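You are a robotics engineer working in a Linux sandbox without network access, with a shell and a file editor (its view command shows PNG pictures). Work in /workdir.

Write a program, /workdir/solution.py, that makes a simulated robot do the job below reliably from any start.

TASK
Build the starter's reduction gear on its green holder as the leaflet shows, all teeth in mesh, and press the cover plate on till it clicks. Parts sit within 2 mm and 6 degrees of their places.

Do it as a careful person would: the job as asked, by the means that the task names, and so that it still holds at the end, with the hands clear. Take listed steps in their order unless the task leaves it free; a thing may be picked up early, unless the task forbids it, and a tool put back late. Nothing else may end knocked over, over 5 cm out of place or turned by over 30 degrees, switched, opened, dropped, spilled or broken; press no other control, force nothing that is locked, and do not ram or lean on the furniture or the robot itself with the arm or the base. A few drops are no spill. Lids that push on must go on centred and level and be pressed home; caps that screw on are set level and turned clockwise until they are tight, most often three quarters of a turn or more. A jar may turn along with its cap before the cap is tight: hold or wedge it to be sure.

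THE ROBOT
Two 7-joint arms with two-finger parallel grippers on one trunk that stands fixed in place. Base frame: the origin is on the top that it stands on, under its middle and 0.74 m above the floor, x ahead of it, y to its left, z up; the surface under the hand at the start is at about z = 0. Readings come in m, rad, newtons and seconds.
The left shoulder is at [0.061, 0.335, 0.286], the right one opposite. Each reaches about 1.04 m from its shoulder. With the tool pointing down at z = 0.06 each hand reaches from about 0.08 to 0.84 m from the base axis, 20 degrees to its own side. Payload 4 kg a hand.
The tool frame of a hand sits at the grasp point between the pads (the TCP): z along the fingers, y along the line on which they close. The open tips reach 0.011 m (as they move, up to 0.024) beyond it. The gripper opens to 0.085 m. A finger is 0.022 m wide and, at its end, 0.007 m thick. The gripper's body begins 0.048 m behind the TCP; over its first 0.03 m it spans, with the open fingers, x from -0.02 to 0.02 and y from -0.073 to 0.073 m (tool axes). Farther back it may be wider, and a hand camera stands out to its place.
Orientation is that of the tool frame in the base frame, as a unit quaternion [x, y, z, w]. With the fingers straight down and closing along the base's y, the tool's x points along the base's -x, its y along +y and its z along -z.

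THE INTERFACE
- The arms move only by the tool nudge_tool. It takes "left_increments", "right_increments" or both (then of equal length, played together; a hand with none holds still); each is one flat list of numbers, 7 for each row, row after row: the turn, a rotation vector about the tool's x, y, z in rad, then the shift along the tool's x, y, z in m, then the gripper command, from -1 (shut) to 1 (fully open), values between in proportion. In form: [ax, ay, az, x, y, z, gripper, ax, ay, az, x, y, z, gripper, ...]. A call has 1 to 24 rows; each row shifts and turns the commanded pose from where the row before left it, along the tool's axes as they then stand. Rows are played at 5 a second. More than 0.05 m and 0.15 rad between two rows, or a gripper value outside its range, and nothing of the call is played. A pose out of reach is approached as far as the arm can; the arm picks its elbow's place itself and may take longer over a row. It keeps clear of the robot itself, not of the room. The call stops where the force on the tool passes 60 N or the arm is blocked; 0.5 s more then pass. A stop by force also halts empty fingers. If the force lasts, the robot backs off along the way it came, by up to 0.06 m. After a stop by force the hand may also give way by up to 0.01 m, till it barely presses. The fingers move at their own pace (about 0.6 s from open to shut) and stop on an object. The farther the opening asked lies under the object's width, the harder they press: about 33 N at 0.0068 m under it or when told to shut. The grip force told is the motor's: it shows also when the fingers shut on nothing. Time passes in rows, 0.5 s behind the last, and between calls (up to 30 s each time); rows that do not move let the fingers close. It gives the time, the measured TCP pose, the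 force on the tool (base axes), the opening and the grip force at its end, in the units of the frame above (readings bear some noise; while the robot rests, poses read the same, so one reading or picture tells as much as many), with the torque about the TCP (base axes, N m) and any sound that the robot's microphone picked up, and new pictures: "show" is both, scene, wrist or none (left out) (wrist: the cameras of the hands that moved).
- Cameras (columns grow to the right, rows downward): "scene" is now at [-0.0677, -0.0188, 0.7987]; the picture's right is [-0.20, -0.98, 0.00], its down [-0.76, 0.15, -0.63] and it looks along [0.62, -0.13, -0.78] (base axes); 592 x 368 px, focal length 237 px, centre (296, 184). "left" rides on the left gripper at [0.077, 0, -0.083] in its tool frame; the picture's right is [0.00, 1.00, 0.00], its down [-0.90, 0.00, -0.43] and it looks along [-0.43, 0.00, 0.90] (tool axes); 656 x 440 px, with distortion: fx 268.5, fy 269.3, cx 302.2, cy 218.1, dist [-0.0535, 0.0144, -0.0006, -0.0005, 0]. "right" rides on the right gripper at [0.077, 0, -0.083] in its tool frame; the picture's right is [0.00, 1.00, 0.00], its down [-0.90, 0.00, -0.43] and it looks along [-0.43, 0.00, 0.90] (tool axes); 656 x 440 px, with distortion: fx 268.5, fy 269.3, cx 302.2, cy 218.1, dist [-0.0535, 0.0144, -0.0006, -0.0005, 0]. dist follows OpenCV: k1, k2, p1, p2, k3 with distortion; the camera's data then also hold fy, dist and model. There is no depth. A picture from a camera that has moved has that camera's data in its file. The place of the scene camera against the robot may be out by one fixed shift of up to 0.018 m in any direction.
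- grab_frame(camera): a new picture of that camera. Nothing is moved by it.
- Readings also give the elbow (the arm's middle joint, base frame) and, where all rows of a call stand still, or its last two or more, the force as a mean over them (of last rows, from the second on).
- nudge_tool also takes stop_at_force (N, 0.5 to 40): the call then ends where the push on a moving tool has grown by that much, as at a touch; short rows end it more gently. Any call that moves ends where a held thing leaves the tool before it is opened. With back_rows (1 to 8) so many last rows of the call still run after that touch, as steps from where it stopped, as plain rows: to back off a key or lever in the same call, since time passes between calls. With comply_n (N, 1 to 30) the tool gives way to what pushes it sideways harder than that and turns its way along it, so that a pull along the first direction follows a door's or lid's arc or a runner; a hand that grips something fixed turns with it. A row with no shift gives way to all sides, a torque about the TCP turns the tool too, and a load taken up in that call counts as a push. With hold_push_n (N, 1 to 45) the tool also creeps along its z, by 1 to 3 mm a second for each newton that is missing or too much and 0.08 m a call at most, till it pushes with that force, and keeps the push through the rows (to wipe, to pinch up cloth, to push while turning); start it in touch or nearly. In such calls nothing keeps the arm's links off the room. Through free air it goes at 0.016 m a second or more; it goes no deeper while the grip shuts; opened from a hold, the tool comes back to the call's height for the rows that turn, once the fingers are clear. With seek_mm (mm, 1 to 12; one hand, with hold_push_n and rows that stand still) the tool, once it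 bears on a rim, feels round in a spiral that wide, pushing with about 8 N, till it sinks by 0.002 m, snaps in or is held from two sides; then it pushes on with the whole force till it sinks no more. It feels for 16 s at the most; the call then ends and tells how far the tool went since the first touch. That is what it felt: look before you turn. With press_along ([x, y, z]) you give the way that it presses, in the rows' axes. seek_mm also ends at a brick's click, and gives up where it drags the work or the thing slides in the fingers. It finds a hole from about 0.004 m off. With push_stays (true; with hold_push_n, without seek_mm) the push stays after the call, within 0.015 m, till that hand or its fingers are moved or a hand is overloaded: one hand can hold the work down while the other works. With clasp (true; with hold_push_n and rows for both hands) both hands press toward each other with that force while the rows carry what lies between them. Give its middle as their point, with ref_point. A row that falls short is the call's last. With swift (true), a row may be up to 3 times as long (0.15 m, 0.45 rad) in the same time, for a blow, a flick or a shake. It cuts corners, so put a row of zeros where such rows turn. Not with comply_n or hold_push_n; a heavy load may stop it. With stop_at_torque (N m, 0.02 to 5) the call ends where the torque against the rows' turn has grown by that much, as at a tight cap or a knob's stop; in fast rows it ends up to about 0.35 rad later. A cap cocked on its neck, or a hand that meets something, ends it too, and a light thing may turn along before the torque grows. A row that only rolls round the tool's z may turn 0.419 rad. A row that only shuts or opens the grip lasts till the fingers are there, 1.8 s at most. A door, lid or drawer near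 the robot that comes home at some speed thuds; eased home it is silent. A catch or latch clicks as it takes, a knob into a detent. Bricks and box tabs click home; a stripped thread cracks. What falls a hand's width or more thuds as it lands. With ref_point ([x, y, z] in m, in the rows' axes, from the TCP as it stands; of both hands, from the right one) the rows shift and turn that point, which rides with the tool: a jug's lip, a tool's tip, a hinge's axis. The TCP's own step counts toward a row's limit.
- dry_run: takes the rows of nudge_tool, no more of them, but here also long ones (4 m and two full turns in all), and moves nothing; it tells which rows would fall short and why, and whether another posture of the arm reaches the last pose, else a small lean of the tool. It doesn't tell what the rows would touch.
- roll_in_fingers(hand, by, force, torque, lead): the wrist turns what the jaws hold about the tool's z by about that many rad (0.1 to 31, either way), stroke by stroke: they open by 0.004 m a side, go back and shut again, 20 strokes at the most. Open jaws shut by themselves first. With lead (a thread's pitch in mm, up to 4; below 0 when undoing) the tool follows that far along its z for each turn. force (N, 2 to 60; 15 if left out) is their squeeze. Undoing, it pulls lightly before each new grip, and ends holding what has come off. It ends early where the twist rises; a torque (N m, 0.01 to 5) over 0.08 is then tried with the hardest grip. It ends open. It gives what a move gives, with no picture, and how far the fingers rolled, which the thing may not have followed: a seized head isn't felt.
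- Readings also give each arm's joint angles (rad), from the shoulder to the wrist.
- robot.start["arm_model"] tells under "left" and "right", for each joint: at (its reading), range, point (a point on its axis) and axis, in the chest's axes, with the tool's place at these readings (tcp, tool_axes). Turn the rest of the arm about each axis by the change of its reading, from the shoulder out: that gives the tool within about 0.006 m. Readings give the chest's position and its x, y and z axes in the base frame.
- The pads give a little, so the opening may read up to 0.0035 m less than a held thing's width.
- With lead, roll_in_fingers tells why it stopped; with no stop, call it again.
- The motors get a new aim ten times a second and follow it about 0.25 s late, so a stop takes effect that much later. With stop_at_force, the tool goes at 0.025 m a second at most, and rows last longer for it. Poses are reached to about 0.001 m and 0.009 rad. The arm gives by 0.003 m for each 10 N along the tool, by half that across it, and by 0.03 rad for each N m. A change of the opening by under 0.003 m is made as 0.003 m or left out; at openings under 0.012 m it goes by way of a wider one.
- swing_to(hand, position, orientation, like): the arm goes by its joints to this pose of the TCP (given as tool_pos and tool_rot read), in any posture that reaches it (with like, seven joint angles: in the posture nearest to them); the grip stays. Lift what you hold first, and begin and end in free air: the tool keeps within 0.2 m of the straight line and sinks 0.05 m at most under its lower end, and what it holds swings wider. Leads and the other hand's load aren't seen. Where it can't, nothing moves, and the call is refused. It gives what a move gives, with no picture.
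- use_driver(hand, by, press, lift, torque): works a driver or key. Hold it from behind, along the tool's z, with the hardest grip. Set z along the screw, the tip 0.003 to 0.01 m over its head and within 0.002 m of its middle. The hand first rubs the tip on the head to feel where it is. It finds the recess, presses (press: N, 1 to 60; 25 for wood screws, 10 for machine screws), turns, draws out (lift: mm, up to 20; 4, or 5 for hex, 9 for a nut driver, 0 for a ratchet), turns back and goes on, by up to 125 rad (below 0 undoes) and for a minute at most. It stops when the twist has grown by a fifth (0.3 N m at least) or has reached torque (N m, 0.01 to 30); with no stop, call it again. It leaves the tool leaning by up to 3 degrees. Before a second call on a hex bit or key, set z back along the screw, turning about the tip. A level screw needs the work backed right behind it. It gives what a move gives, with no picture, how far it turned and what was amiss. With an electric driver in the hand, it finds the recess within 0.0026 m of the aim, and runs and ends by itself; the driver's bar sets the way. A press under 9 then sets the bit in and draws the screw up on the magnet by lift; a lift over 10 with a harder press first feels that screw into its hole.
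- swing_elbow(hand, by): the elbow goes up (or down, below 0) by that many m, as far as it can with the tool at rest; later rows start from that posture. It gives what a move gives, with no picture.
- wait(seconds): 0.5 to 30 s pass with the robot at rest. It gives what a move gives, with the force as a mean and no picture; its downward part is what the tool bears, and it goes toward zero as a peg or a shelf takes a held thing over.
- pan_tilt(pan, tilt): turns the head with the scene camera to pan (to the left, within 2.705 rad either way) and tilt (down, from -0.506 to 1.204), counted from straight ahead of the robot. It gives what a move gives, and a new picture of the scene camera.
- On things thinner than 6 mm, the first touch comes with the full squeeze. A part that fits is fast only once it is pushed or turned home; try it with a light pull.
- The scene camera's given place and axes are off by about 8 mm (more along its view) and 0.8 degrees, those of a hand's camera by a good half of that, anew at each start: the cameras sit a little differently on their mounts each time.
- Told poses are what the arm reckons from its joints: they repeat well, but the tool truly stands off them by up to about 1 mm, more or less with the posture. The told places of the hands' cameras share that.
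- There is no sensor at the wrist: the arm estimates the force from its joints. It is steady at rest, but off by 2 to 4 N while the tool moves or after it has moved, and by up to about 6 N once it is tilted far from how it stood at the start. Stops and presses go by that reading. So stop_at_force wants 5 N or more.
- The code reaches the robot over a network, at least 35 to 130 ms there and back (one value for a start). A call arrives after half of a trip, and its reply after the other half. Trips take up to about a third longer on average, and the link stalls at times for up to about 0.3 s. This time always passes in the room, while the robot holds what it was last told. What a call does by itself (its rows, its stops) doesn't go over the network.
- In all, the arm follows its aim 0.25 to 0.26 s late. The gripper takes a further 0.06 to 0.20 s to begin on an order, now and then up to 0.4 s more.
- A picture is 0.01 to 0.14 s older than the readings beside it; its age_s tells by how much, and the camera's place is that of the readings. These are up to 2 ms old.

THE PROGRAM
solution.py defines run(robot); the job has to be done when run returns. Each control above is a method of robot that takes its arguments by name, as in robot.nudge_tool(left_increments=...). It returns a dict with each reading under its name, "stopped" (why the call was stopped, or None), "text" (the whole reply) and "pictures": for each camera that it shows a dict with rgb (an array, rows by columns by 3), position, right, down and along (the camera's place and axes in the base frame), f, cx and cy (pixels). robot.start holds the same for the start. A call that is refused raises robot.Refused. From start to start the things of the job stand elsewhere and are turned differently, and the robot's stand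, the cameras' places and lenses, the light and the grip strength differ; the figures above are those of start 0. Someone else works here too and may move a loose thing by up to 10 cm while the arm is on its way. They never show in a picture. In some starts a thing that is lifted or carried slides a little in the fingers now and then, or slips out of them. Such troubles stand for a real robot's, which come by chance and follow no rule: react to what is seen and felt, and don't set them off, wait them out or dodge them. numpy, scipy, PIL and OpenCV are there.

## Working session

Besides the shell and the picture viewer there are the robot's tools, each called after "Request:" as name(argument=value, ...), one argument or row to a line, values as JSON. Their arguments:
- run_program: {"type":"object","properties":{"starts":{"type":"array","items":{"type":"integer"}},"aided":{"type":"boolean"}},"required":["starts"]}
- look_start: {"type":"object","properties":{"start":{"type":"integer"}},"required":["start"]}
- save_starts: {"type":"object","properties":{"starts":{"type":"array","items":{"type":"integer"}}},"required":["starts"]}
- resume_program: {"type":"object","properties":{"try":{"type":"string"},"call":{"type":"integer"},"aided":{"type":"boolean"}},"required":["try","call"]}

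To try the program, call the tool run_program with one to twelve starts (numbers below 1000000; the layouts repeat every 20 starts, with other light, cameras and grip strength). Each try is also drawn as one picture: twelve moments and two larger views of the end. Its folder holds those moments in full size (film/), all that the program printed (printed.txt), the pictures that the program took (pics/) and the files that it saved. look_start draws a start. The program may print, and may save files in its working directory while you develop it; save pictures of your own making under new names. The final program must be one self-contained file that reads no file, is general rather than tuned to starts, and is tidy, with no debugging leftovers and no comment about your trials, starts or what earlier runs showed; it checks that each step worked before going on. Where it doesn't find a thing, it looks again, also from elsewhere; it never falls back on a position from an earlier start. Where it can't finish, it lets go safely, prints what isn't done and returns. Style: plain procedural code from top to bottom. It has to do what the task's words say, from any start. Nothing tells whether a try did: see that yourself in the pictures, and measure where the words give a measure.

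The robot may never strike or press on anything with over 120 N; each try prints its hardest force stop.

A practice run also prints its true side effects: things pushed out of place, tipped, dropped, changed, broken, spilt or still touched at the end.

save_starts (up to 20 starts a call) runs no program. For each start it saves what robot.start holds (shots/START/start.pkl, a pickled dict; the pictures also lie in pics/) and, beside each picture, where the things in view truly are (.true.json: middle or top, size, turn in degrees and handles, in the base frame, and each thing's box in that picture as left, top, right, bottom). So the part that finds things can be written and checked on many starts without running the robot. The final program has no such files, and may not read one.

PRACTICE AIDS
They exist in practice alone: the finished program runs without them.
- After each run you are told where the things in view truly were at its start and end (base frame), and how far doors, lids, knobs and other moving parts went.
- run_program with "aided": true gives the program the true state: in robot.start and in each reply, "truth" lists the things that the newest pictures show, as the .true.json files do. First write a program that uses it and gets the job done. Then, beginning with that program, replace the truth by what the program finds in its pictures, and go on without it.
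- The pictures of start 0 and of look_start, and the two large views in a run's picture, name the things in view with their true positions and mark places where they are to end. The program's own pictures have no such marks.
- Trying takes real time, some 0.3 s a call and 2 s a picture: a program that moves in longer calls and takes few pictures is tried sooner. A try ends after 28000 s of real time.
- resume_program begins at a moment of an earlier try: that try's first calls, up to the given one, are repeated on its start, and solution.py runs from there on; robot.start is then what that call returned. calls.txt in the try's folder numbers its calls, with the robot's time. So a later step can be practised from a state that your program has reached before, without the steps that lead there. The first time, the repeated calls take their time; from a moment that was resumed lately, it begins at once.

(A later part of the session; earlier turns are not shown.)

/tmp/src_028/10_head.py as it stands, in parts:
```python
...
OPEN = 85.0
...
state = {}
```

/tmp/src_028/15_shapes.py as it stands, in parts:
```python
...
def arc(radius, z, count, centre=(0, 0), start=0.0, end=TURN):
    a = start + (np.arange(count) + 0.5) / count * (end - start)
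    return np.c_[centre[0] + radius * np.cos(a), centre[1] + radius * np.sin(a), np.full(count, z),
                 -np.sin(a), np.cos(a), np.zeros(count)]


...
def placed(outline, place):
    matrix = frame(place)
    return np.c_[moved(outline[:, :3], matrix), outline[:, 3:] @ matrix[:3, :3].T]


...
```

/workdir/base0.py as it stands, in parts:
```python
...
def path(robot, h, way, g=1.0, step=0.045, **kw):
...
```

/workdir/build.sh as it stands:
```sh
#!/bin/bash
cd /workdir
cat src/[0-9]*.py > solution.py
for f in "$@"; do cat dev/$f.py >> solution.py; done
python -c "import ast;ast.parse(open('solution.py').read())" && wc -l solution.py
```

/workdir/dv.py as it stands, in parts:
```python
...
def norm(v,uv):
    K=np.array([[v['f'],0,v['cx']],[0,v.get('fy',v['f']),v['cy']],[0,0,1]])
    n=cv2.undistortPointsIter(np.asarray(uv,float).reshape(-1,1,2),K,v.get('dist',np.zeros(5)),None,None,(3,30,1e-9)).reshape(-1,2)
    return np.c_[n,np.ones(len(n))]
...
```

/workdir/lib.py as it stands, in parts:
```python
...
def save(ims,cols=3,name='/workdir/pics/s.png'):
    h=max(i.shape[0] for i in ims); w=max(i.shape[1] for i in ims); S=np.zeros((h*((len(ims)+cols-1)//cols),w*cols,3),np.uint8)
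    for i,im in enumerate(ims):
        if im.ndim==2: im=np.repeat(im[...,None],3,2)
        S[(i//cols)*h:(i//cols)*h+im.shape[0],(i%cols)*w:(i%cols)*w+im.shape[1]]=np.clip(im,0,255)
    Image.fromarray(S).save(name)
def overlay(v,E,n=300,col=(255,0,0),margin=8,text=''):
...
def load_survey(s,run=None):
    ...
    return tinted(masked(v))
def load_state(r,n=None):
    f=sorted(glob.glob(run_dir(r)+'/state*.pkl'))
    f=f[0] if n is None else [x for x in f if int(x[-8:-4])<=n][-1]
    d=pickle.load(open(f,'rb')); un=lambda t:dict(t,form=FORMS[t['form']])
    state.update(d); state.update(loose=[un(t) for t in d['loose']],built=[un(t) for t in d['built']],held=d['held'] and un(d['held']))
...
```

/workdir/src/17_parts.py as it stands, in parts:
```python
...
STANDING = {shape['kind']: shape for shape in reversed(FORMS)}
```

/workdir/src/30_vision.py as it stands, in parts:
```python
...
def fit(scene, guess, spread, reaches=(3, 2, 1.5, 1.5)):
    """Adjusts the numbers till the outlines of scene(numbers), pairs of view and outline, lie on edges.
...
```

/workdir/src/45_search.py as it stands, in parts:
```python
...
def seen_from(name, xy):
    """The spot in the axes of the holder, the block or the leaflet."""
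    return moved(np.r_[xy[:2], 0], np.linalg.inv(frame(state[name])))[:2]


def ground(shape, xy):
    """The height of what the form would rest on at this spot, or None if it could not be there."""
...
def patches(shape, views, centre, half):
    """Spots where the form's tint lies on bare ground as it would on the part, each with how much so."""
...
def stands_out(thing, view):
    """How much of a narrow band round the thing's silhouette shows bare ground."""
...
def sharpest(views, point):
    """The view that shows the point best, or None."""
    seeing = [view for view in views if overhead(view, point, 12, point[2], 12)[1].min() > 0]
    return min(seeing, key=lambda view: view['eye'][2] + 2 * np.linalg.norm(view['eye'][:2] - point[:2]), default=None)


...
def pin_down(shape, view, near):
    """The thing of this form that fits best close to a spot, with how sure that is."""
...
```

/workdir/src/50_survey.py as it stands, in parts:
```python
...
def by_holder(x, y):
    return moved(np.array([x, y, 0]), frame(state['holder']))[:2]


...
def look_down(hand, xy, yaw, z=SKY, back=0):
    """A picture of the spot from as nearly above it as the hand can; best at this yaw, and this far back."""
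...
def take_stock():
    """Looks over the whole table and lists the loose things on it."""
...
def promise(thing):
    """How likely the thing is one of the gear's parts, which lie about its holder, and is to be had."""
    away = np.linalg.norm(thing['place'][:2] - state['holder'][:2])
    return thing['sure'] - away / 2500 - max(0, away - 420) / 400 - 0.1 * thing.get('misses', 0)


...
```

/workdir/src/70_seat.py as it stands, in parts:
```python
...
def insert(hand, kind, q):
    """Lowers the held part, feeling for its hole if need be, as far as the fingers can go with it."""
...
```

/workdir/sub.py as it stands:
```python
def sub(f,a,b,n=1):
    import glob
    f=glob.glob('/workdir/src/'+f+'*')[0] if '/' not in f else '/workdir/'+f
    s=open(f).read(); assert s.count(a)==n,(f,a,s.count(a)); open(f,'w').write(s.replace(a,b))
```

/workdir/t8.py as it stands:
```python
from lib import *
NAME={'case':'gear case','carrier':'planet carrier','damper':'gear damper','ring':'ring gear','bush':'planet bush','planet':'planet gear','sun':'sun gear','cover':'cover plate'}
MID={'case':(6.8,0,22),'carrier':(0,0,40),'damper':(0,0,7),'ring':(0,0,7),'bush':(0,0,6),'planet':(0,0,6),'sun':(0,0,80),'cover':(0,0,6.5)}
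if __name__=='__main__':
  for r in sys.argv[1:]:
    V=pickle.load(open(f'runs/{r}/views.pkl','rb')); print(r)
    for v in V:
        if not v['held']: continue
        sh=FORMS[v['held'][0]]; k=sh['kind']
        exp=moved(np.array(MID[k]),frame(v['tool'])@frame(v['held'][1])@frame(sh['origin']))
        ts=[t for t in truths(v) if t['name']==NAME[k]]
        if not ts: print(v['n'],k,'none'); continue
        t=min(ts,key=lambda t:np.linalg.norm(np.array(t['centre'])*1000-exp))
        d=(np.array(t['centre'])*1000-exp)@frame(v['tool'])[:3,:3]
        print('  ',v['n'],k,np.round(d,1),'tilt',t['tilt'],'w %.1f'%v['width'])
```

```bash
cd /workdir && cat > t4.py <<'E'
from lib import *
from t8 import NAME
for s in map(int,sys.argv[1:]):
    V,T=load_survey(s); t0=time.time(); state.update(loose=[],built=[],leaflet=np.r_[by_holder(150,0),state['holder'][2:]])
    state.pop('block',0); state['at work']='left'
    survey=lambda hand: V if hand=='left' else []
    take_stock(); line=f'{s} '+('' if 'block' in state else 'NOBLOCK'); last=None
    for f in state['loose']:
        p=f['place']; kind=f['form']['kind']
        d,t=min(((np.linalg.norm(np.array(t['centre'][:2])*1000-p[:2]),t) for t in T),key=lambda x:x[0])
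        tag='*' if t['name']==NAME[kind] and d<15 else (t['name'][-7:] if d<40 else str(p[:2].astype(int)))
        line+=(f' |{kind}' if kind!=last else '')+f" {promise(f)*100:.0f}{'L' if len(f['form']['origin'])>3 else ''}{tag}"; last=kind
    print(line,round(time.time()-t0),'s',flush=True)
E
(OMP_NUM_THREADS=1 python t4.py 0 18 8 9 2 > /tmp/a.txt 2>&1 & OMP_NUM_THREADS=1 python t4.py 14 15 17 12 > /tmp/b.txt 2>&1; wait); cat /tmp/a.txt /tmp/b.txt
```

```text
Traceback (most recent call last):
  File "/workdir/t4.py", line 7, in <module>
    take_stock(); line=f'{s} '+('' if 'block' in state else 'NOBLOCK'); last=None
    ~~~~~~~~~~^^
  File "/workdir/src/50_survey.py", line 72, in take_stock
    views = [view for hand in sorted(HANDS, key=lambda hand: hand != state['at work']) for view in survey(hand)]
                                                                                                   ~~~~~~^^^^^^
  File "/workdir/src/50_survey.py", line 61, in survey
    views.append(look(hand, camera_over(state['holder'][:2] - polar(back, yaw), z, yaw)))
                 ~~~~^^^^^^^^^^^^^^^^^^^^^^^^^^^^^^^^^^^^^^^^^^^^^^^^^^^^^^^^^^^^^^^^^^^
  File "/workdir/src/50_survey.py", line 23, in look
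    return picture(hand) if go(hand, q, height, show='wrist') else None
                            ~~^^^^^^^^^^^^^^^^^^^^^^^^^^^^^^^
  File "/workdir/src/35_room.py", line 71, in go
    lift_elbow(hand)
    ~~~~~~~~~~^^^^^^
  File "/workdir/src/20_motion.py", line 96, in lift_elbow
    shoulder, twist = state['reply'][hand + '_joint angles'][1:3]
                      ~~~~~^^^^^^^^^
KeyError: 'reply'
Traceback (most recent call last):
  File "/workdir/t4.py", line 7, in <module>
    take_stock(); line=f'{s} '+('' if 'block' in state else 'NOBLOCK'); last=None
    ~~~~~~~~~~^^
  File "/workdir/src/50_survey.py", line 72, in take_stock
    views = [view for hand in sorted(HANDS, key=lambda hand: hand != state['at work']) for view in survey(hand)]
                                                                                                   ~~~~~~^^^^^^
  File "/workdir/src/50_survey.py", line 61, in survey
    views.append(look(hand, camera_over(state['holder'][:2] - polar(back, yaw), z, yaw)))
                 ~~~~^^^^^^^^^^^^^^^^^^^^^^^^^^^^^^^^^^^^^^^^^^^^^^^^^^^^^^^^^^^^^^^^^^^
  File "/workdir/src/50_survey.py", line 23, in look
    return picture(hand) if go(hand, q, height, show='wrist') else None
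                            ~~^^^^^^^^^^^^^^^^^^^^^^^^^^^^^^^
  File "/workdir/src/35_room.py", line 71, in go
    lift_elbow(hand)
    ~~~~~~~~~~^^^^^^
  File "/workdir/src/20_motion.py", line 96, in lift_elbow
    shoulder, twist = state['reply'][hand + '_joint angles'][1:3]
                      ~~~~~^^^^^^^^^
KeyError: 'reply'
```

```bash
cd /workdir && sed -i 's/    survey=lambda hand/    lib.survey=lambda hand/; s/^from lib import \*/import lib\nfrom lib import */' t4.py && (OMP_NUM_THREADS=1 python t4.py 0 18 8 9 2 > /tmp/a.txt 2>&1 & OMP_NUM_THREADS=1 python t4.py 14 15 17 12 > /tmp/b.txt 2>&1; wait); cat /tmp/a.txt /tmp/b.txt
```

```text
0  |case 80* |carrier 72* |ring 83* |bush 87* 86* 83* |planet 91* 90* 72* 53L[322 -86] |sun 67* |cover 73* |damper 86* 82* 76* 40nal cap 46 s
18  |case 85* |carrier 65* |ring 72* |bush 85* 85* 75* |planet 88* 76* 74* 54L[372  65] |sun 67* |cover 80* |damper 74* 71* 63* 40Lnal cap 59 s
8  |case 76* |carrier 53L* |ring 67* |bush 92* 86* 83* |planet 83* 83* 54* 53L[271  59] |sun 44* |cover 82* |damper 86* 63* 55* 39nal cap 71 s
9  |case 77* |carrier 68* |ring 77* |bush 87* 82* 69* |planet 84* 80* 66* 54L[317   2] |sun 61* 37Lng gear |cover 81* |damper 74* 69* 69* 42nal cap 61 s
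2  |case 83* |carrier 72* |ring 78* |bush 81* 81* 74* |planet 91* 84* 78* |sun 70* 38Lgulator |cover 70* |damper 77* 70* 63 damper 43Lnal cap 53 s
14  |case 70* |carrier 77* |ring 78* |bush 82* 81* 74* |planet 93* 83* 67* 53Lun gear |cover 64* |damper 78* 72* 68* 41Lnal cap 69 s
15  |case 80* |carrier 65* |ring 68* |bush 89* 83* 47L* |planet 64* 53* 48* 48L[320 109] |sun 71* |cover 73* |damper 84* 73* 72* 39nal cap 66 s
17  |case 80* |carrier 45L* 42Lar case |ring 85* |bush 80* 62* 54L* |planet 83* 54L[321  59] 50* 44Lng gear |sun 56* 41[364 432] |cover 78* |damper 70* 69* 66* 39nal cap 63 s
12  |case 77* |carrier 75* |ring 77* |bush 87* 86* 82* |planet 85* 82* 71* 57L[219   4] |sun 67* 45L[227 -91] |cover 71* |damper 84* 83* 69* 38L[157 397] 53 s
```

```bash
cd /workdir && cat > t17.py <<'E'
import lib
from lib import *
from t8 import NAME
ims=[]
for s in (15,17):
    V,T=load_survey(s); state.update(loose=[],built=[],leaflet=np.r_[by_holder(150,0),state['holder'][2:]]); state.pop('block',0)
    for k in('bush','planet'):
        sh=STANDING[k]; P=patches(sh,V,by_holder(-80,0),500)
        for t in T:
            if t['name']!=NAME[k]: continue
            c=np.array(t['centre'])*1000
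            share,near=min(P,key=lambda p:np.linalg.norm(p[1][:2]-c[:2]))
            v=sharpest(V,near+[0,0,12]); th=pin_down(sh,v,near); b=stands_out(th,v)
            ims.append(overlay(v,placed(sh['outline'],th['place']),200,margin=16,text=f"{s} {th['sure']:.2f} b{b:.2f} s{share:.2f} d{np.linalg.norm(near[:2]-c[:2]):.0f}"))
            print(s,k,c,(v['eye']-c).round())
save(ims,6)
E
python t17.py && echo ok
```

```text
15 bush [ 421. -115.    6.] [-76. 181. 222.]
15 bush [462.  44.   6.] [-86.  71. 210.]
15 bush [ 83. -82.   6.] [176.  28. 335.]
15 planet [ 218. -152.    6.] [ 41.  98. 335.]
15 planet [ 520. -234.    6.] [-137.   23.  334.]
15 planet [ 335. -210.    6.] [ 48.  -1. 334.]
17 bush [ 301. -337.    6.] [110.  36. 350.]
17 bush [348. -97.   6.] [ 53.  61. 220.]
17 bush [249. -69.   6.] [  8.  15. 349.]
17 planet [ 445. -184.    6.] [-73. 191. 221.]
17 planet [ 356. -162.    6.] [ 16. 176. 224.]
17 planet [ 216. -282.    6.] [195.  13. 351.]
ok
```

View /workdir/pics/s.png

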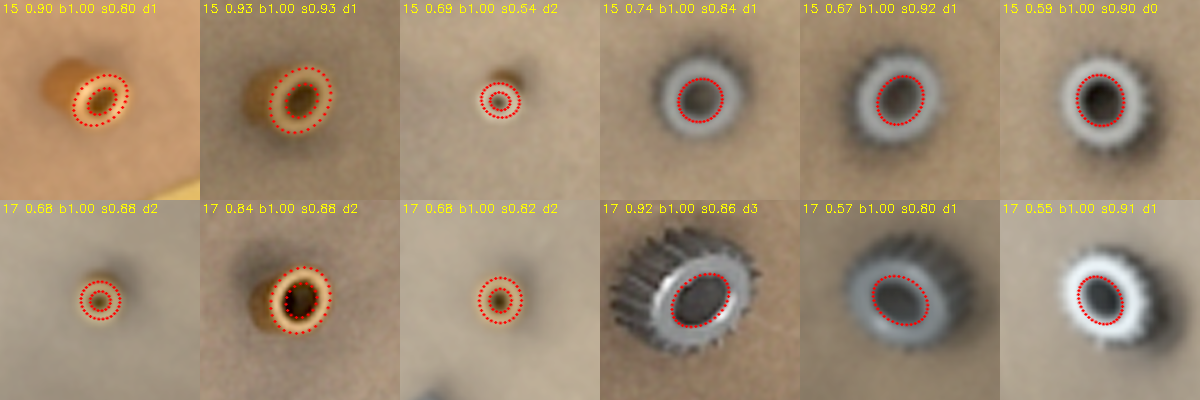

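```bash
cd /workdir && cat > t18.py <<'E'
from lib import *
for s in (0,18,8,9,2,14,15,17,12):
    V,T=load_survey(s); out={'left':[],'right':[]}
    for t in T:
        if t['name']!='planet gear': continue
        c=np.array(t['centre'])*1000
        for v in V:
            if np.linalg.norm(v['eye'][:2]-c[:2])<140 and sharpest([v],c):
                p,su=fit(lambda p:[(v,placed(arc(p[2],12,36),[p[0],p[1],0]))],[*c[:2],5.3],[2,2,1],(2,1.5,1.5))
                if su>0.7: out[v['camera']].append(f"{p[2]:.1f}{'n' if v['eye'][2]<260 else ''}")
    print(s,{k:' '.join(x[:7]) for k,x in out.items()})
E
python t18.py
```

```text
0 {'left': '5.4n 5.5 5.5n 5.3 5.2', 'right': '5.5 5.5n 5.6 5.6n 5.5 5.4 5.6'}
18 {'left': '5.3 5.5', 'right': '5.2 5.3 5.1 5.1n 5.2 5.4'}
8 {'left': '4.8 5.2 5.2n 4.9', 'right': '5.3 5.3 5.3n 5.2 5.2 5.4'}
9 {'left': '5.2 5.5', 'right': '5.2 4.9'}
2 {'left': '', 'right': '5.4 5.6'}
14 {'left': '5.3n 5.3 5.4', 'right': '5.4 5.5n 5.5'}
15 {'left': '', 'right': '4.9 4.9 4.5 4.8'}
17 {'left': '', 'right': ''}
12 {'left': '5.3n 5.3 5.4 5.6', 'right': '5.5n 5.7 5.5n 5.7 5.2'}
```

```bash
cd /workdir && cat > /tmp/e4.py <<'E'
import sys; sys.path.insert(0,'/workdir')
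from sub import sub
sub('17',"[arc(5.6, 12, 36)]","[arc(5.25, 12, 36)]")
sub('45',"""        for share, near in patches(shape, views, centre, half) if shape['kind'] == kind else ():
""","""        sought = shape is STANDING[kind] or shape['kind'] == kind and kind in state['may lie']
        for share, near in patches(shape, views, centre, half) if sought else ():
""")
sub('45',"""    if math.hypot(x, y) < 34 or behind > (0 if abs(beside) < 230 else 150):
""","""    on_tower, on_bolt = math.hypot(x, y) < 34, math.hypot(abs(x - 12.5) - 52, abs(y) - 50) < 9
    if on_tower or on_bolt or behind > (0 if abs(beside) < 230 else 150):
""")
sub('45',"""    if shape['kind'] != 'carrier' and on_block:
""","""    if on_block and shape['around'] < 30:
""")
sub('45',"""    for rise, middle, wide in [(0, centre, half)] + [(63, state.get('block'), 100)] * ('block' in state):
""","""    levels = [(0, centre, half)]
    if 'block' in state and shape['kind'] in state['may lie']:
        levels.append((63, state['block'], 100))
    for rise, middle, wide in levels:
""")
sub('50',"""    state['width'][hand] = OPEN
    views = [look_down(hand, spot""","""    state['width'][hand] = OPEN
    state['may lie'].add(kind)
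    views = [look_down(hand, spot""")
sub('50',"promise(thing) > 0.35","promise(thing) > 0.3")
sub('60',"promise(seen) < 0.35","promise(seen) < 0.3")
sub('60',"""promise(thing) > 0.35 for thing in state['loose']):
""","""promise(thing) > 0.3 for thing in state['loose']):
        state['may lie'].add(kind)
""")
sub('90',"'loose': [], 'built': [],","'loose': [], 'built': [], 'may lie': {'carrier'},")
E
python /tmp/e4.py && sed -i "s/state.update(loose=\[\],built=\[\],/state['may lie']={'carrier'}; state.update(loose=[],built=[],/" t4.py && sed -i "s/^def load_state(r,n=None):/def load_state(r,n=None):\n    state['may lie']=set(PARTS)/" lib.py && python - <<'E'
from lib import *
for s,p in((0,(322,-86)),(18,(372,65)),(8,(271,59)),(9,(317,2)),(15,(320,109)),(12,(219,4))):
    load_survey(s); print(s,seen_from('holder',np.array(p)))
E
(OMP_NUM_THREADS=1 python t4.py 8 15 > /tmp/a.txt 2>&1 & OMP_NUM_THREADS=1 python t4.py 17 12 > /tmp/b.txt 2>&1; wait); cat /tmp/a.txt /tmp/b.txt
```

```text
0 [-35.21 -46.39]
18 [60.34 48.9 ]
8 [-35.86  49.08]
9 [-39.54  41.66]
15 [-37.09  49.17]
12 [-38.    44.19]
8  |case 76* |carrier 53L* |ring 67* |bush 92* 86* 83* |planet 92* 89* 85* |sun 44* |cover 82* |damper 86* 63* 55* 39nal cap 47 s
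15  |case 80* |carrier 65* |ring 68* |bush 89* 83* 46* |planet 84* 76* 76* |sun 71* |cover 73* |damper 84* 73* 72* 39nal cap 40 s
17  |case 80* |carrier 45L* 42Lar case |ring 85* |bush 80* 62* 54* 32nal nut |planet 88* 78* 66* 31gulator |sun 56* 41[364 432] |cover 78* |damper 70* 69* 66* 39nal cap 37 s
12  |case 77* |carrier 75* |ring 77* |bush 87* 86* 82* |planet 90* 80* 79* |sun 67* |cover 71* |damper 84* 83* 69* 34[163 394] 33 s
```

```bash
cd /workdir && python - <<'E'
from sub import sub
sub('45',"math.hypot(abs(x - 12.5) - 52, abs(y) - 50) < 9","math.hypot(abs(x - 12.5) - 50.5, abs(y) - 48) < 10")
E
./build.sh log inhand && python -m pyflakes solution.py 2>/dev/null | head
```

```text
1345 solution.py
```

Request:
run_program(
  starts=[3,18,8,1,2,4,5,6,7,12,14,17],
  aided=true,
)

```text
start 3: the program ran to its end; ended at 845 s after 518 calls; force stops 0; side effects: none; picture: runs/029_start3/film.png
truly, at the start (base frame, m): gear case middle [0.263, 0.201, 0.022], turned -47.0 degrees; planet carrier middle [0.485, 0.06, 0.04], turned 80.0 degrees; ring gear middle [0.28, 0.367, 0.007], turned -83.0 degrees; sun gear middle [0.473, 0.227, 0.08], turned -82.0 degrees; gear damper middle [0.185, -0.299, 0.007], turned -122.0 degrees; planet bush middle [0.17, 0.016, 0.006], turned -134.0 degrees; planet gear middle [0.263, -0.073, 0.006], turned 106.0 degrees; gear damper middle [0.266, -0.167, 0.007], turned 96.0 degrees; planet bush middle [0.432, 0.096, 0.006], turned 92.0 degrees; planet gear middle [0.382, 0.107, 0.006], turned 179.0 degrees; planet bush middle [0.474, -0.09, 0.006], turned -41.0 degrees; planet gear middle [0.26, 0.021, 0.006], turned -136.0 degrees; cover plate middle [0.397, -0.195, 0.007], turned 132.0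 degrees; end cover middle [0.462, 0.485, 0.024], turned -100.0 degrees; wooden shaft block middle [0.467, 0.266, 0.032], turned -82.0 degrees; blue regulator middle [0.352, 0.47, 0.01], turned -102.0 degrees
truly, at the end (base frame, m): gear case middle [0.364, 0.01, 0.07], turned -90.0 degrees; ring gear middle [0.352, 0.01, 0.085], turned -90.0 degrees; sun gear middle [0.357, 0.009, 0.094], turned -83.0 degrees; gear damper middle [0.379, 0.047, 0.085], turned -120.0 degrees; gear damper middle [0.378, -0.028, 0.085], turned 119.0 degrees; gear damper middle [0.314, 0.009, 0.085], turned 180.0 degrees; cover plate middle [0.357, 0.01, 0.099], turned 130.0 degrees; bearing sleeve middle [0.277, 0.675, 0.005], turned -90.0 degrees; large bearing middle [0.347, 0.675, 0.006], turned -90.0 degrees; small bearing middle [0.352, 0.61, 0.004], turned -90.0 degrees; brush box middle [0.35, 0.538, 0.01], turned -75.0 degrees; terminal bush middle [0.297, 0.49, 0.012], turned -90.0 degrees; orange t-shirt middle [0.342, -0.895, 0.002], its own corners (two of the hem, then the upper outer ends) [[0.103, -1.269, 0.002], [0.6, -1.256, 0.002], [0.699, -0.703, 0.001], [-0.025, -0.722, 0.001]], the middle of its top edge [0.333, -0.582, 0.002], 100% lying open; blue regulator middle [0.352, 0.47, 0.01], turned -102.0 degrees; small rectifier middle [0.464, 0.627, 0.01], turned -80.0 degrees; drive end housing middle [0.297, 1.027, 0.05], turned -82.0 degrees
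The gear is built and its cover clicked on.

start 18: the program ran to its end; ended at 540 s after 273 calls; force stops 0; side effects: none; picture: runs/029_start18/film.png
truly, at the start (base frame, m): gear case middle [0.404, 0.206, 0.022], turned 167.0 degrees; planet carrier middle [0.339, 0.434, 0.04], turned 177.0 degrees; ring gear middle [0.613, 0.242, 0.007], turned 40.0 degrees; sun gear middle [0.498, 0.1, 0.08], turned -127.0 degrees; gear damper middle [0.248, 0.208, 0.007], turned -83.0 degrees; planet gear middle [0.292, -0.078, 0.006], turned -142.0 degrees; gear damper middle [0.215, 0.151, 0.007], turned -74.0 degrees; planet gear middle [0.227, -0.104, 0.006], turned 180.0 degrees; planet gear middle [0.406, -0.003, 0.006], turned -55.0 degrees; cover plate middle [-0.025, 0.182, 0.007], turned -122.0 degrees; gear leaflet middle [0.487, -0.119, 0.133], turned -134.0 degrees; wooden shaft block middle [0.522, 0.132, 0.032], turned -127.0 degrees; blue regulator middle [0.617, 0.402, 0.01], turned -147.0 degrees; terminal cap middle [0.535, 0.455, 0.008], turned -135.0 degrees; end cover middle [0.705, 0.334, 0.024], turned -145.0 degrees; terminal bush middle [0.592, 0.455, 0.012], turned -135.0 degrees
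truly, at the end (base frame, m): gear case middle [0.3, 0.068, 0.07], turned -134.0 degrees; planet carrier middle [0.295, 0.073, 0.051], turned 171.0 degrees; ring gear middle [0.613, 0.242, 0.007], turned 40.0 degrees; sun gear middle [0.498, 0.1, 0.08], turned -127.0 degrees; planet gear middle [0.292, -0.078, 0.006], turned -142.0 degrees; gear damper middle [0.264, 0.102, 0.085], turned -44.0 degrees; planet bush middle [0.197, -0.171, 0.006], turned 9.0 degrees; planet gear middle [0.227, -0.104, 0.006], turned 180.0 degrees; planet bush middle [0.189, 0.184, 0.006], turned -11.0 degrees; planet gear middle [0.406, -0.003, 0.006], turned -55.0 degrees; cover plate middle [-0.025, 0.182, 0.007], turned -122.0 degrees; terminal cap middle [0.535, 0.455, 0.008], turned -135.0 degrees; terminal nut middle [0.567, 0.501, 0.005], turned -135.0 degrees; terminal bush middle [0.592, 0.455, 0.012], turned -135.0 degrees; housing nut middle [0.614, 0.545, 0.006], turned -135.0 degrees; blue regulator middle [0.617, 0.402, 0.01], turned -147.0 degrees
Not done, still to be built in: damper, ring, bush, bush, bush, planet, planet, planet, sun, cover

start 8: the program ran to its end; ended at 1108 s after 624 calls; force stops 0; side effects: none; picture: runs/029_start8/film.png
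truly, at the start (base frame, m): gear case middle [0.242, 0.154, 0.022], turned -129.0 degrees; planet carrier middle [0.422, 0.016, 0.018], turned -169.0 degrees; ring gear middle [0.177, 0.32, 0.007], turned -126.0 degrees; sun gear middle [0.427, 0.241, 0.08], turned -81.0 degrees; gear damper middle [0.464, -0.296, 0.007], turned 173.0 degrees; planet bush middle [0.399, -0.102, 0.006], turned 150.0 degrees; planet gear middle [0.172, -0.163, 0.006], turned -97.0 degrees; gear damper middle [0.407, 0.087, 0.007], turned 109.0 degrees; planet bush middle [0.243, -0.095, 0.006], turned 74.0 degrees; planet gear middle [0.208, -0.211, 0.006], turned -163.0 degrees; gear damper middle [0.328, -0.353, 0.007], turned -144.0 degrees; planet bush middle [0.382, -0.239, 0.006], turned 155.0 degrees; planet gear middle [0.322, -0.1, 0.006], turned 152.0 degrees; cover plate middle [0.133, -0.069, 0.007], turned -11.0 degrees; gear leaflet middle [0.581, 0.01, 0.133], turned -90.0 degrees; wooden shaft block middle [0.42, 0.28, 0.032], turned -81.0 degrees
truly, at the end (base frame, m): gear case middle [0.314, 0.01, 0.07], turned -90.0 degrees; planet carrier middle [0.307, 0.01, 0.051], turned 155.0 degrees; ring gear middle [0.292, 0.028, 0.099], turned 158.0 degrees; sun gear middle [0.427, 0.241, 0.08], turned -81.0 degrees; planet gear middle [0.172, -0.163, 0.006], turned -97.0 degrees; planet gear middle [0.208, -0.211, 0.006], turned -163.0 degrees; planet gear middle [0.322, -0.1, 0.006], turned 152.0 degrees; cover plate middle [0.133, -0.069, 0.007], turned -11.0 degrees; bearing sleeve middle [0.227, 0.675, 0.005], turned -90.0 degrees; housing nut middle [0.195, 0.615, 0.006], turned -90.0 degrees; housing nut middle [0.242, 0.62, 0.006], turned -90.0 degrees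; large bearing middle [0.297, 0.675, 0.006], turned -90.0 degrees; housing nut middle [0.247, 0.575, 0.006], turned -90.0 degrees; small bearing middle [0.302, 0.61, 0.004], turned -90.0 degrees; terminal nut middle [0.197, 0.505, 0.005], turned -90.0 degrees; brush box middle [0.3, 0.538, 0.01], turned -75.0 degrees
Not done, still to be built in: ring, bush, bush, bush, planet, planet, planet, sun, cover

start 1: the program ran to its end; ended at 1668 s after 880 calls; force stops 0; side effects: none; picture: runs/029_start1/film.png
truly, at the start (base frame, m): gear case middle [0.18, 0.183, 0.022], turned 150.0 degrees; planet carrier middle [0.212, -0.004, 0.04], turned 59.0 degrees; ring gear middle [0.321, 0.269, 0.007], turned -98.0 degrees; sun gear middle [0.462, 0.161, 0.08], turned -91.0 degrees; gear damper middle [0.339, 0.166, 0.007], turned 83.0 degrees; planet bush middle [0.309, 0.092, 0.006], turned 163.0 degrees; planet gear middle [0.227, -0.251, 0.006], turned 38.0 degrees; gear damper middle [0.477, -0.059, 0.007], turned -94.0 degrees; planet bush middle [0.289, -0.289, 0.006], turned 58.0 degrees; planet gear middle [0.356, -0.137, 0.006], turned 19.0 degrees; planet bush middle [0.455, -0.231, 0.006], turned 30.0 degrees; planet gear middle [0.311, -0.202, 0.006], turned -24.0 degrees; cover plate middle [0.409, -0.369, 0.007], turned 88.0 degrees; wooden shaft block middle [0.462, 0.2, 0.032], turned -91.0 degrees; gear leaflet middle [0.619, -0.023, 0.133], turned -94.0 degrees; end cover middle [0.462, 0.435, 0.024], turned -100.0 degrees
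truly, at the end (base frame, m): gear case middle [0.364, -0.04, 0.07], turned -89.0 degrees; planet carrier middle [0.357, -0.041, 0.051], turned 37.0 degrees; ring gear middle [0.352, -0.04, 0.085], turned -89.0 degrees; planet gear middle [0.35, -0.057, 0.083], turned 41.0 degrees; planet gear middle [0.346, -0.026, 0.083], turned 21.0 degrees; planet gear middle [0.376, -0.038, 0.083], turned -14.0 degrees; cover plate middle [0.409, -0.369, 0.007], turned 88.0 degrees; bearing sleeve middle [0.277, 0.625, 0.005], turned -90.0 degrees; large bearing middle [0.347, 0.625, 0.006], turned -90.0 degrees; housing nut middle [0.249, 0.52, 0.006], turned -90.0 degrees; housing nut middle [0.297, 0.525, 0.006], turned -90.0 degrees; small bearing middle [0.352, 0.56, 0.004], turned -90.0 degrees; terminal nut middle [0.247, 0.455, 0.005], turned -90.0 degrees; brush box middle [0.35, 0.488, 0.01], turned -75.0 degrees; terminal bush middle [0.297, 0.44, 0.012], turned -90.0 degrees; orange t-shirt middle [0.342, -0.945, 0.002], its own corners (two of the hem, then the upper outer ends) [[0.103, -1.318, 0.002], [0.6, -1.305, 0.002], [0.699, -0.753, 0.001], [-0.025, -0.772, 0.001]], the middle of its top edge [0.334, -0.631, 0.002], 100% lying open
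Not done, still to be built in: sun, cover

start 2: the program ran to its end; ended at 523 s after 270 calls; force stops 0; side effects: none; picture: runs/029_start2/film.png
truly, at the start (base frame, m): gear case middle [0.2, 0.2, 0.022], turned 123.0 degrees; planet carrier middle [0.432, 0.046, 0.04], turned -109.0 degrees; ring gear middle [0.305, 0.353, 0.007], turned -180.0 degrees; sun gear middle [0.418, 0.166, 0.08], turned -55.0 degrees; planet bush middle [0.204, -0.233, 0.006], turned -29.0 degrees; planet gear middle [0.054, -0.067, 0.006], turned 136.0 degrees; planet bush middle [0.21, 0.013, 0.006], turned 5.0 degrees; planet gear middle [0.094, -0.184, 0.006], turned 122.0 degrees; gear damper middle [0.275, 0.103, 0.007], turned -57.0 degrees; planet gear middle [0.309, -0.2, 0.006], turned 85.0 degrees; cover plate middle [0.41, -0.168, 0.007], turned -71.0 degrees; wooden shaft block middle [0.395, 0.198, 0.032], turned -55.0 degrees; gear leaflet middle [0.581, 0.001, 0.133], turned -89.0 degrees; end cover middle [0.412, 0.485, 0.024], turned -100.0 degrees
truly, at the end (base frame, m): gear case middle [0.314, 0.01, 0.07], turned -90.0 degrees; planet carrier middle [0.307, 0.01, 0.051], turned -94.0 degrees; ring gear middle [0.305, 0.353, 0.007], turned -180.0 degrees; sun gear middle [0.418, 0.166, 0.08], turned -55.0 degrees; planet gear middle [0.054, -0.067, 0.006], turned 136.0 degrees; gear damper middle [0.328, -0.027, 0.085], turned -61.0 degrees; planet gear middle [0.094, -0.184, 0.006], turned 122.0 degrees; gear damper middle [0.275, 0.103, 0.007], turned -57.0 degrees; planet gear middle [0.309, -0.2, 0.006], turned 85.0 degrees; cover plate middle [0.41, -0.168, 0.007], turned -71.0 degrees; bearing sleeve middle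 [0.227, 0.675, 0.005], turned -90.0 degrees; housing nut middle [0.195, 0.615, 0.006], turned -90.0 degrees; housing nut middle [0.242, 0.62, 0.006], turned -90.0 degrees; large bearing middle [0.297, 0.675, 0.006], turned -90.0 degrees; housing nut middle [0.199, 0.57, 0.006], turned -90.0 degrees; housing nut middle [0.247, 0.575, 0.006], turned -90.0 degrees
Not done, still to be built in: damper, ring, bush, bush, bush, planet, planet, planet, sun, cover

start 4: the program ran to its end; ended at 794 s after 483 calls; force stops 0; side effects: none; picture: runs/029_start4/film.png
truly, at the start (base frame, m): gear case middle [0.196, 0.156, 0.022], turned 41.0 degrees; planet carrier middle [0.454, 0.368, 0.04], turned -97.0 degrees; ring gear middle [0.36, 0.345, 0.007], turned 3.0 degrees; sun gear middle [0.424, 0.178, 0.08], turned -117.0 degrees; gear damper middle [0.353, -0.222, 0.007], turned -108.0 degrees; planet gear middle [0.309, -0.213, 0.006], turned 59.0 degrees; gear damper middle [0.197, -0.152, 0.007], turned -146.0 degrees; planet bush middle [0.274, -0.166, 0.006], turned 66.0 degrees; planet gear middle [0.522, -0.268, 0.006], turned 51.0 degrees; gear damper middle [0.354, -0.133, 0.007], turned -139.0 degrees; planet gear middle [0.262, -0.068, 0.006], turned 58.0 degrees; cover plate middle [0.446, -0.079, 0.007], turned 60.0 degrees; wooden shaft block middle [0.442, 0.213, 0.032], turned -117.0 degrees; gear leaflet middle [0.631, 0.06, 0.133], turned -90.0 degrees
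truly, at the end (base frame, m): gear case middle [0.364, 0.06, 0.07], turned -90.0 degrees; planet carrier middle [0.357, 0.06, 0.051], turned -112.0 degrees; ring gear middle [0.36, 0.056, 0.085], turned 31.0 degrees; sun gear middle [0.357, 0.06, 0.094], turned -115.0 degrees; gear damper middle [0.314, 0.06, 0.085], turned -180.0 degrees; planet bush middle [0.374, 0.053, 0.083], turned 1.0 degrees; planet gear middle [0.355, 0.079, 0.083], turned 50.0 degrees; gear damper middle [0.378, 0.097, 0.085], turned -120.0 degrees; planet bush middle [0.355, 0.079, 0.083], turned 63.0 degrees; gear damper middle [0.379, 0.023, 0.085], turned -60.0 degrees; planet bush middle [0.342, 0.049, 0.083], turned -132.0 degrees; planet gear middle [0.374, 0.053, 0.083], turned 49.0 degrees; cover plate middle [0.357, 0.06, 0.099], turned 59.0 degrees; large bearing middle [0.347, 0.725, 0.006], turned -90.0 degrees; small bearing middle [0.352, 0.66, 0.004], turned -90.0 degrees; terminal bush middle [0.297, 0.54, 0.012], turned -90.0 degrees
The gear is built and its cover clicked on.

start 5: the program ran to its end; ended at 1015 s after 607 calls; force stops 0; side effects: none; picture: runs/029_start5/film.png
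truly, at the start (base frame, m): gear case middle [0.198, 0.125, 0.022], turned 0.0 degrees; planet carrier middle [0.333, 0.14, 0.04], turned -177.0 degrees; ring gear middle [0.205, 0.311, 0.007], turned -29.0 degrees; sun gear middle [0.424, 0.184, 0.08], turned -99.0 degrees; gear damper middle [0.226, -0.115, 0.007], turned -77.0 degrees; planet gear middle [0.101, 0.021, 0.006], turned 4.0 degrees; gear damper middle [0.439, 0.028, 0.007], turned -120.0 degrees; planet bush middle [0.27, -0.117, 0.006], turned 6.0 degrees; planet gear middle [0.395, -0.222, 0.006], turned -58.0 degrees; gear damper middle [0.328, -0.13, 0.007], turned -154.0 degrees; planet bush middle [0.227, -0.228, 0.006], turned 7.0 degrees; planet gear middle [0.315, -0.085, 0.006], turned -19.0 degrees; cover plate middle [0.22, -0.351, 0.007], turned 165.0 degrees; wooden shaft block middle [0.43, 0.223, 0.032], turned -99.0 degrees; gear leaflet middle [0.581, 0.01, 0.133], turned -90.0 degrees; end cover middle [0.412, 0.485, 0.024], turned -100.0 degrees
truly, at the end (base frame, m): gear case middle [0.314, 0.01, 0.07], turned -90.0 degrees; ring gear middle [0.301, 0.01, 0.085], turned -90.0 degrees; sun gear middle [0.307, 0.01, 0.094], turned -97.0 degrees; gear damper middle [0.328, 0.047, 0.085], turned -120.0 degrees; planet gear middle [0.293, 0.023, 0.083], turned 3.0 degrees; gear damper middle [0.328, -0.027, 0.085], turned -60.0 degrees; gear damper middle [0.263, 0.01, 0.085], turned -180.0 degrees; cover plate middle [0.307, 0.01, 0.099], turned 164.0 degrees; bearing sleeve middle [0.227, 0.675, 0.005], turned -90.0 degrees; housing nut middle [0.242, 0.62, 0.006], turned -90.0 degrees; large bearing middle [0.297, 0.675, 0.006], turned -90.0 degrees; housing nut middle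 [0.247, 0.575, 0.006], turned -90.0 degrees; small bearing middle [0.302, 0.61, 0.004], turned -90.0 degrees; brush box middle [0.3, 0.538, 0.01], turned -75.0 degrees; terminal bush middle [0.247, 0.49, 0.012], turned -90.0 degrees; orange t-shirt middle [0.292, -0.895, 0.002], its own corners (two of the hem, then the upper outer ends) [[0.053, -1.268, 0.002], [0.55, -1.255, 0.002], [0.649, -0.703, 0.001], [-0.075, -0.722, 0.001]], the middle of its top edge [0.284, -0.581, 0.002], 100% lying open
The gear is built and its cover clicked on.

start 6: the program ran to its end; ended at 457 s after 952 calls; force stops 0; side effects: none; picture: runs/029_start6/film.png
truly, at the start (base frame, m): gear case middle [0.297, 0.106, 0.022], turned -50.0 degrees; planet carrier middle [0.363, 0.32, 0.04], turned -75.0 degrees; ring gear middle [0.176, 0.292, 0.007], turned 65.0 degrees; sun gear middle [0.455, 0.168, 0.08], turned -100.0 degrees; planet bush middle [0.474, 0.046, 0.006], turned 57.0 degrees; planet gear middle [0.241, -0.112, 0.006], turned 73.0 degrees; gear damper middle [0.493, -0.049, 0.007], turned 129.0 degrees; planet bush middle [0.452, -0.299, 0.006], turned 44.0 degrees; planet gear middle [0.179, -0.03, 0.006], turned 13.0 degrees; planet bush middle [0.367, -0.128, 0.006], turned -146.0 degrees; planet gear middle [0.107, -0.256, 0.006], turned 179.0 degrees; cover plate middle [0.451, -0.148, 0.007], turned -103.0 degrees; wooden shaft block middle [0.461, 0.207, 0.032], turned -100.0 degrees; gear leaflet middle [0.624, -0.025, 0.133], turned -92.0 degrees; end cover middle [0.462, 0.435, 0.024], turned -100.0 degrees; blue regulator middle [0.352, 0.421, 0.01], turned -102.0 degrees
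truly, at the end (base frame, m): gear case middle [0.364, -0.04, 0.07], turned -90.0 degrees; planet carrier middle [0.358, -0.04, 0.051], turned -72.0 degrees; ring gear middle [0.176, 0.292, 0.007], turned 64.0 degrees; sun gear middle [0.455, 0.168, 0.08], turned -100.0 degrees; gear damper middle [0.379, -0.003, 0.085], turned 60.0 degrees; planet bush middle [0.474, 0.046, 0.006], turned 57.0 degrees; planet gear middle [0.241, -0.112, 0.006], turned 73.0 degrees; gear damper middle [0.315, -0.04, 0.085], turned -180.0 degrees; planet gear middle [0.179, -0.03, 0.006], turned 13.0 degrees; gear damper middle [0.379, -0.077, 0.085], turned -60.0 degrees; planet bush middle [0.367, -0.128, 0.006], turned -146.0 degrees; planet gear middle [0.107, -0.256, 0.006], turned 179.0 degrees; cover plate middle [0.451, -0.148, 0.007], turned -103.0 degrees; terminal cap middle [0.257, 0.4, 0.008], turned -90.0 degrees; terminal nut middle [0.247, 0.455, 0.005], turned -90.0 degrees; terminal bush middle [0.297, 0.44, 0.012], turned -90.0 degrees
Not done, still to be built in: ring, bush, bush, bush, planet, planet, planet, sun, cover

start 7: the program ran to its end; ended at 804 s after 497 calls; force stops 0; side effects: none; picture: runs/029_start7/film.png
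truly, at the start (base frame, m): gear case middle [0.302, 0.065, 0.022], turned 95.0 degrees; planet carrier middle [0.176, 0.064, 0.04], turned -45.0 degrees; ring gear middle [0.201, 0.184, 0.007], turned 171.0 degrees; sun gear middle [0.417, 0.105, 0.08], turned -90.0 degrees; gear damper middle [0.438, -0.195, 0.007], turned 33.0 degrees; planet bush middle [0.399, 0.039, 0.006], turned 158.0 degrees; planet gear middle [0.107, -0.114, 0.006], turned 57.0 degrees; planet gear middle [0.502, -0.34, 0.006], turned 43.0 degrees; gear damper middle [0.311, -0.203, 0.007], turned 110.0 degrees; planet gear middle [0.193, -0.127, 0.006], turned -177.0 degrees; cover plate middle [0.372, -0.279, 0.007], turned -97.0 degrees; wooden shaft block middle [0.417, 0.145, 0.032], turned -90.0 degrees; gear leaflet middle [0.577, -0.055, 0.133], turned -90.0 degrees; end cover middle [0.412, 0.385, 0.024], turned -100.0 degrees; blue regulator middle [0.302, 0.371, 0.01], turned -102.0 degrees
truly, at the end (base frame, m): gear case middle [0.314, -0.089, 0.07], turned -90.0 degrees; planet carrier middle [0.308, -0.09, 0.051], turned -47.0 degrees; ring gear middle [0.31, -0.085, 0.085], turned 150.0 degrees; gear damper middle [0.264, -0.09, 0.085], turned -180.0 degrees; planet bush middle [0.289, -0.084, 0.083], turned 163.0 degrees; planet gear middle [0.289, -0.084, 0.083], turned 60.0 degrees; gear damper middle [0.329, -0.127, 0.085], turned 120.0 degrees; planet bush middle [0.321, -0.077, 0.083], turned 69.0 degrees; gear damper middle [0.329, -0.052, 0.085], turned -120.0 degrees; planet bush middle [0.312, -0.108, 0.083], turned -40.0 degrees; planet gear middle [0.321, -0.077, 0.083], turned -179.0 degrees; cover plate middle [0.307, -0.089, 0.099], turned -97.0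 degrees; bearing sleeve middle [0.227, 0.575, 0.005], turned -90.0 degrees; large bearing middle [0.297, 0.575, 0.006], turned -90.0 degrees; small bearing middle [0.302, 0.51, 0.004], turned -90.0 degrees; small rotor middle [0.412, 0.9, 0.072], turned -90.0 degrees
The gear is built and its cover clicked on.

start 12: the program ran to its end; ended at 1020 s after 659 calls; force stops 0; side effects: none; picture: runs/029_start12/film.png
truly, at the start (base frame, m): gear case middle [0.11, -0.013, 0.022], turned -178.0 degrees; planet carrier middle [0.058, 0.128, 0.04], turned 115.0 degrees; ring gear middle [0.215, 0.251, 0.007], turned -40.0 degrees; sun gear middle [0.383, 0.193, 0.08], turned -91.0 degrees; planet bush middle [0.378, -0.046, 0.006], turned -119.0 degrees; planet gear middle [0.33, 0.07, 0.006], turned -26.0 degrees; gear damper middle [0.33, -0.287, 0.007], turned 136.0 degrees; planet bush middle [0.161, -0.141, 0.006], turned -15.0 degrees; planet gear middle [0.161, -0.213, 0.006], turned 0.0 degrees; gear damper middle [0.231, -0.283, 0.007], turned 48.0 degrees; planet bush middle [0.292, -0.341, 0.006], turned 128.0 degrees; planet gear middle [0.17, -0.347, 0.006], turned 44.0 degrees; cover plate middle [0.309, -0.187, 0.007], turned -53.0 degrees; gear leaflet middle [0.531, 0.029, 0.133], turned -89.0 degrees; wooden shaft block middle [0.384, 0.232, 0.032], turned -91.0 degrees
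truly, at the end (base frame, m): gear case middle [0.264, -0.04, 0.07], turned -90.0 degrees; planet carrier middle [0.257, -0.04, 0.051], turned 91.0 degrees; ring gear middle [0.252, -0.04, 0.085], turned -89.0 degrees; sun gear middle [0.257, -0.04, 0.094], turned -93.0 degrees; gear damper middle [0.278, -0.003, 0.085], turned -119.0 degrees; gear damper middle [0.214, -0.041, 0.085], turned -180.0 degrees; gear damper middle [0.279, -0.077, 0.085], turned 121.0 degrees; cover plate middle [0.257, -0.04, 0.099], turned -52.0 degrees; large bearing middle [0.247, 0.625, 0.006], turned -90.0 degrees; small bearing middle [0.252, 0.56, 0.004], turned -90.0 degrees; brush box middle [0.25, 0.488, 0.01], turned -75.0 degrees; small rectifier middle [0.364, 0.577, 0.01], turned -80.0 degrees; drive end housing middle [0.197, 0.977, 0.05], turned -82.0 degrees; orange t-shirt middle [0.242, -0.945, 0.002], its own corners (two of the hem, then the upper outer ends) [[0.003, -1.319, 0.002], [0.5, -1.306, 0.002], [0.599, -0.753, 0.001], [-0.125, -0.772, 0.001]], the middle of its top edge [0.233, -0.632, 0.002], 100% lying open; small rotor middle [0.362, 0.95, 0.072], turned -90.0 degrees; wooden rotor block middle [0.362, 0.95, 0.023], turned -90.0 degrees
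The gear is built and its cover clicked on.

start 14: the program ran to its end; ended at 741 s after 458 calls; force stops 0; side effects: none; picture: runs/029_start14/film.png
truly, at the start (base frame, m): gear case middle [0.365, 0.177, 0.022], turned -81.0 degrees; planet carrier middle [0.299, 0.065, 0.04], turned -138.0 degrees; ring gear middle [0.387, 0.34, 0.007], turned -145.0 degrees; sun gear middle [0.486, 0.157, 0.08], turned -87.0 degrees; gear damper middle [0.498, -0.069, 0.007], turned 88.0 degrees; planet gear middle [0.226, -0.048, 0.006], turned 102.0 degrees; gear damper middle [0.265, -0.162, 0.007], turned 173.0 degrees; planet bush middle [0.241, -0.299, 0.006], turned -120.0 degrees; planet gear middle [0.447, -0.18, 0.006], turned 138.0 degrees; gear damper middle [0.239, -0.011, 0.007], turned -112.0 degrees; planet gear middle [0.226, -0.187, 0.006], turned -144.0 degrees; cover plate middle [0.436, -0.285, 0.007], turned 163.0 degrees; gear leaflet middle [0.631, 0.01, 0.133], turned -90.0 degrees; wooden shaft block middle [0.483, 0.196, 0.032], turned -87.0 degrees; end cover middle [0.462, 0.485, 0.024], turned -100.0 degrees
truly, at the end (base frame, m): gear case middle [0.364, 0.011, 0.07], turned -90.0 degrees; planet carrier middle [0.357, 0.01, 0.051], turned -144.0 degrees; ring gear middle [0.36, 0.015, 0.085], turned 151.0 degrees; sun gear middle [0.357, 0.01, 0.094], turned -86.0 degrees; gear damper middle [0.379, 0.048, 0.085], turned 61.0 degrees; planet bush middle [0.365, 0.027, 0.083], turned 30.0 degrees; planet gear middle [0.339, 0.008, 0.083], turned 99.0 degrees; gear damper middle [0.379, -0.027, 0.085], turned 120.0 degrees; planet bush middle [0.339, 0.008, 0.083], turned -121.0 degrees; planet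 gear middle [0.368, -0.005, 0.083], turned 140.0 degrees; gear damper middle [0.314, 0.01, 0.085], turned -180.0 degrees; planet bush middle [0.368, -0.005, 0.083], turned -12.0 degrees; planet gear middle [0.365, 0.027, 0.083], turned -139.0 degrees; cover plate middle [0.357, 0.011, 0.099], turned 162.0 degrees; bearing sleeve middle [0.277, 0.675, 0.005], turned -90.0 degrees; large bearing middle [0.347, 0.675, 0.006], turned -90.0 degrees
The gear is built and its cover clicked on.

start 17: the program ran to its end; ended at 695 s after 425 calls; force stops 0; side effects: none; picture: runs/029_start17/film.png
truly, at the start (base frame, m): gear case middle [0.296, 0.196, 0.022], turned -54.0 degrees; planet carrier middle [0.292, 0.113, 0.018], turned -122.0 degrees; ring gear middle [0.191, 0.044, 0.007], turned -8.0 degrees; sun gear middle [0.425, 0.262, 0.08], turned -100.0 degrees; planet bush middle [0.301, -0.337, 0.006], turned -143.0 degrees; planet gear middle [0.445, -0.184, 0.006], turned 22.0 degrees; gear damper middle [0.426, -0.234, 0.007], turned 41.0 degrees; planet bush middle [0.348, -0.097, 0.006], turned 18.0 degrees; planet gear middle [0.356, -0.162, 0.006], turned -149.0 degrees; gear damper middle [0.296, -0.165, 0.007], turned -137.0 degrees; planet bush middle [0.249, -0.069, 0.006], turned -19.0 degrees; planet gear middle [0.216, -0.282, 0.006], turned 75.0 degrees; cover plate middle [0.155, -0.195, 0.007], turned -20.0 degrees; wooden shaft block middle [0.432, 0.301, 0.032], turned -100.0 degrees; gear leaflet middle [0.631, 0.01, 0.133], turned -90.0 degrees; end cover middle [0.462, 0.485, 0.024], turned -100.0 degrees
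truly, at the end (base frame, m): gear case middle [0.364, 0.01, 0.07], turned -90.0 degrees; planet carrier middle [0.357, 0.01, 0.051], turned -95.0 degrees; ring gear middle [0.359, 0.006, 0.085], turned 30.0 degrees; sun gear middle [0.356, 0.011, 0.094], turned -101.0 degrees; gear damper middle [0.313, 0.01, 0.085], turned -180.0 degrees; gear damper middle [0.378, 0.048, 0.085], turned 61.0 degrees; gear damper middle [0.378, -0.027, 0.085], turned 120.0 degrees; cover plate middle [0.357, 0.01, 0.099], turned -21.0 degrees; bearing sleeve middle [0.277, 0.675, 0.005], turned -90.0 degrees; large bearing middle [0.347, 0.675, 0.006], turned -90.0 degrees; small bearing middle [0.352, 0.61, 0.004], turned -90.0 degrees; brush box middle [0.35, 0.538, 0.01], turned -75.0 degrees; terminal bush middle [0.297, 0.49, 0.012], turned -90.0 degrees; orange t-shirt middle [0.342, -0.895, 0.002], its own corners (two of the hem, then the upper outer ends) [[0.103, -1.268, 0.002], [0.6, -1.255, 0.002], [0.699, -0.703, 0.001], [-0.025, -0.722, 0.001]], the middle of its top edge [0.334, -0.581, 0.002], 100% lying open; terminal cap middle [0.257, 0.45, 0.008], turned -90.0 degrees; blue regulator middle [0.352, 0.471, 0.01], turned -102.0 degrees
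The gear is built and its cover clicked on.
```

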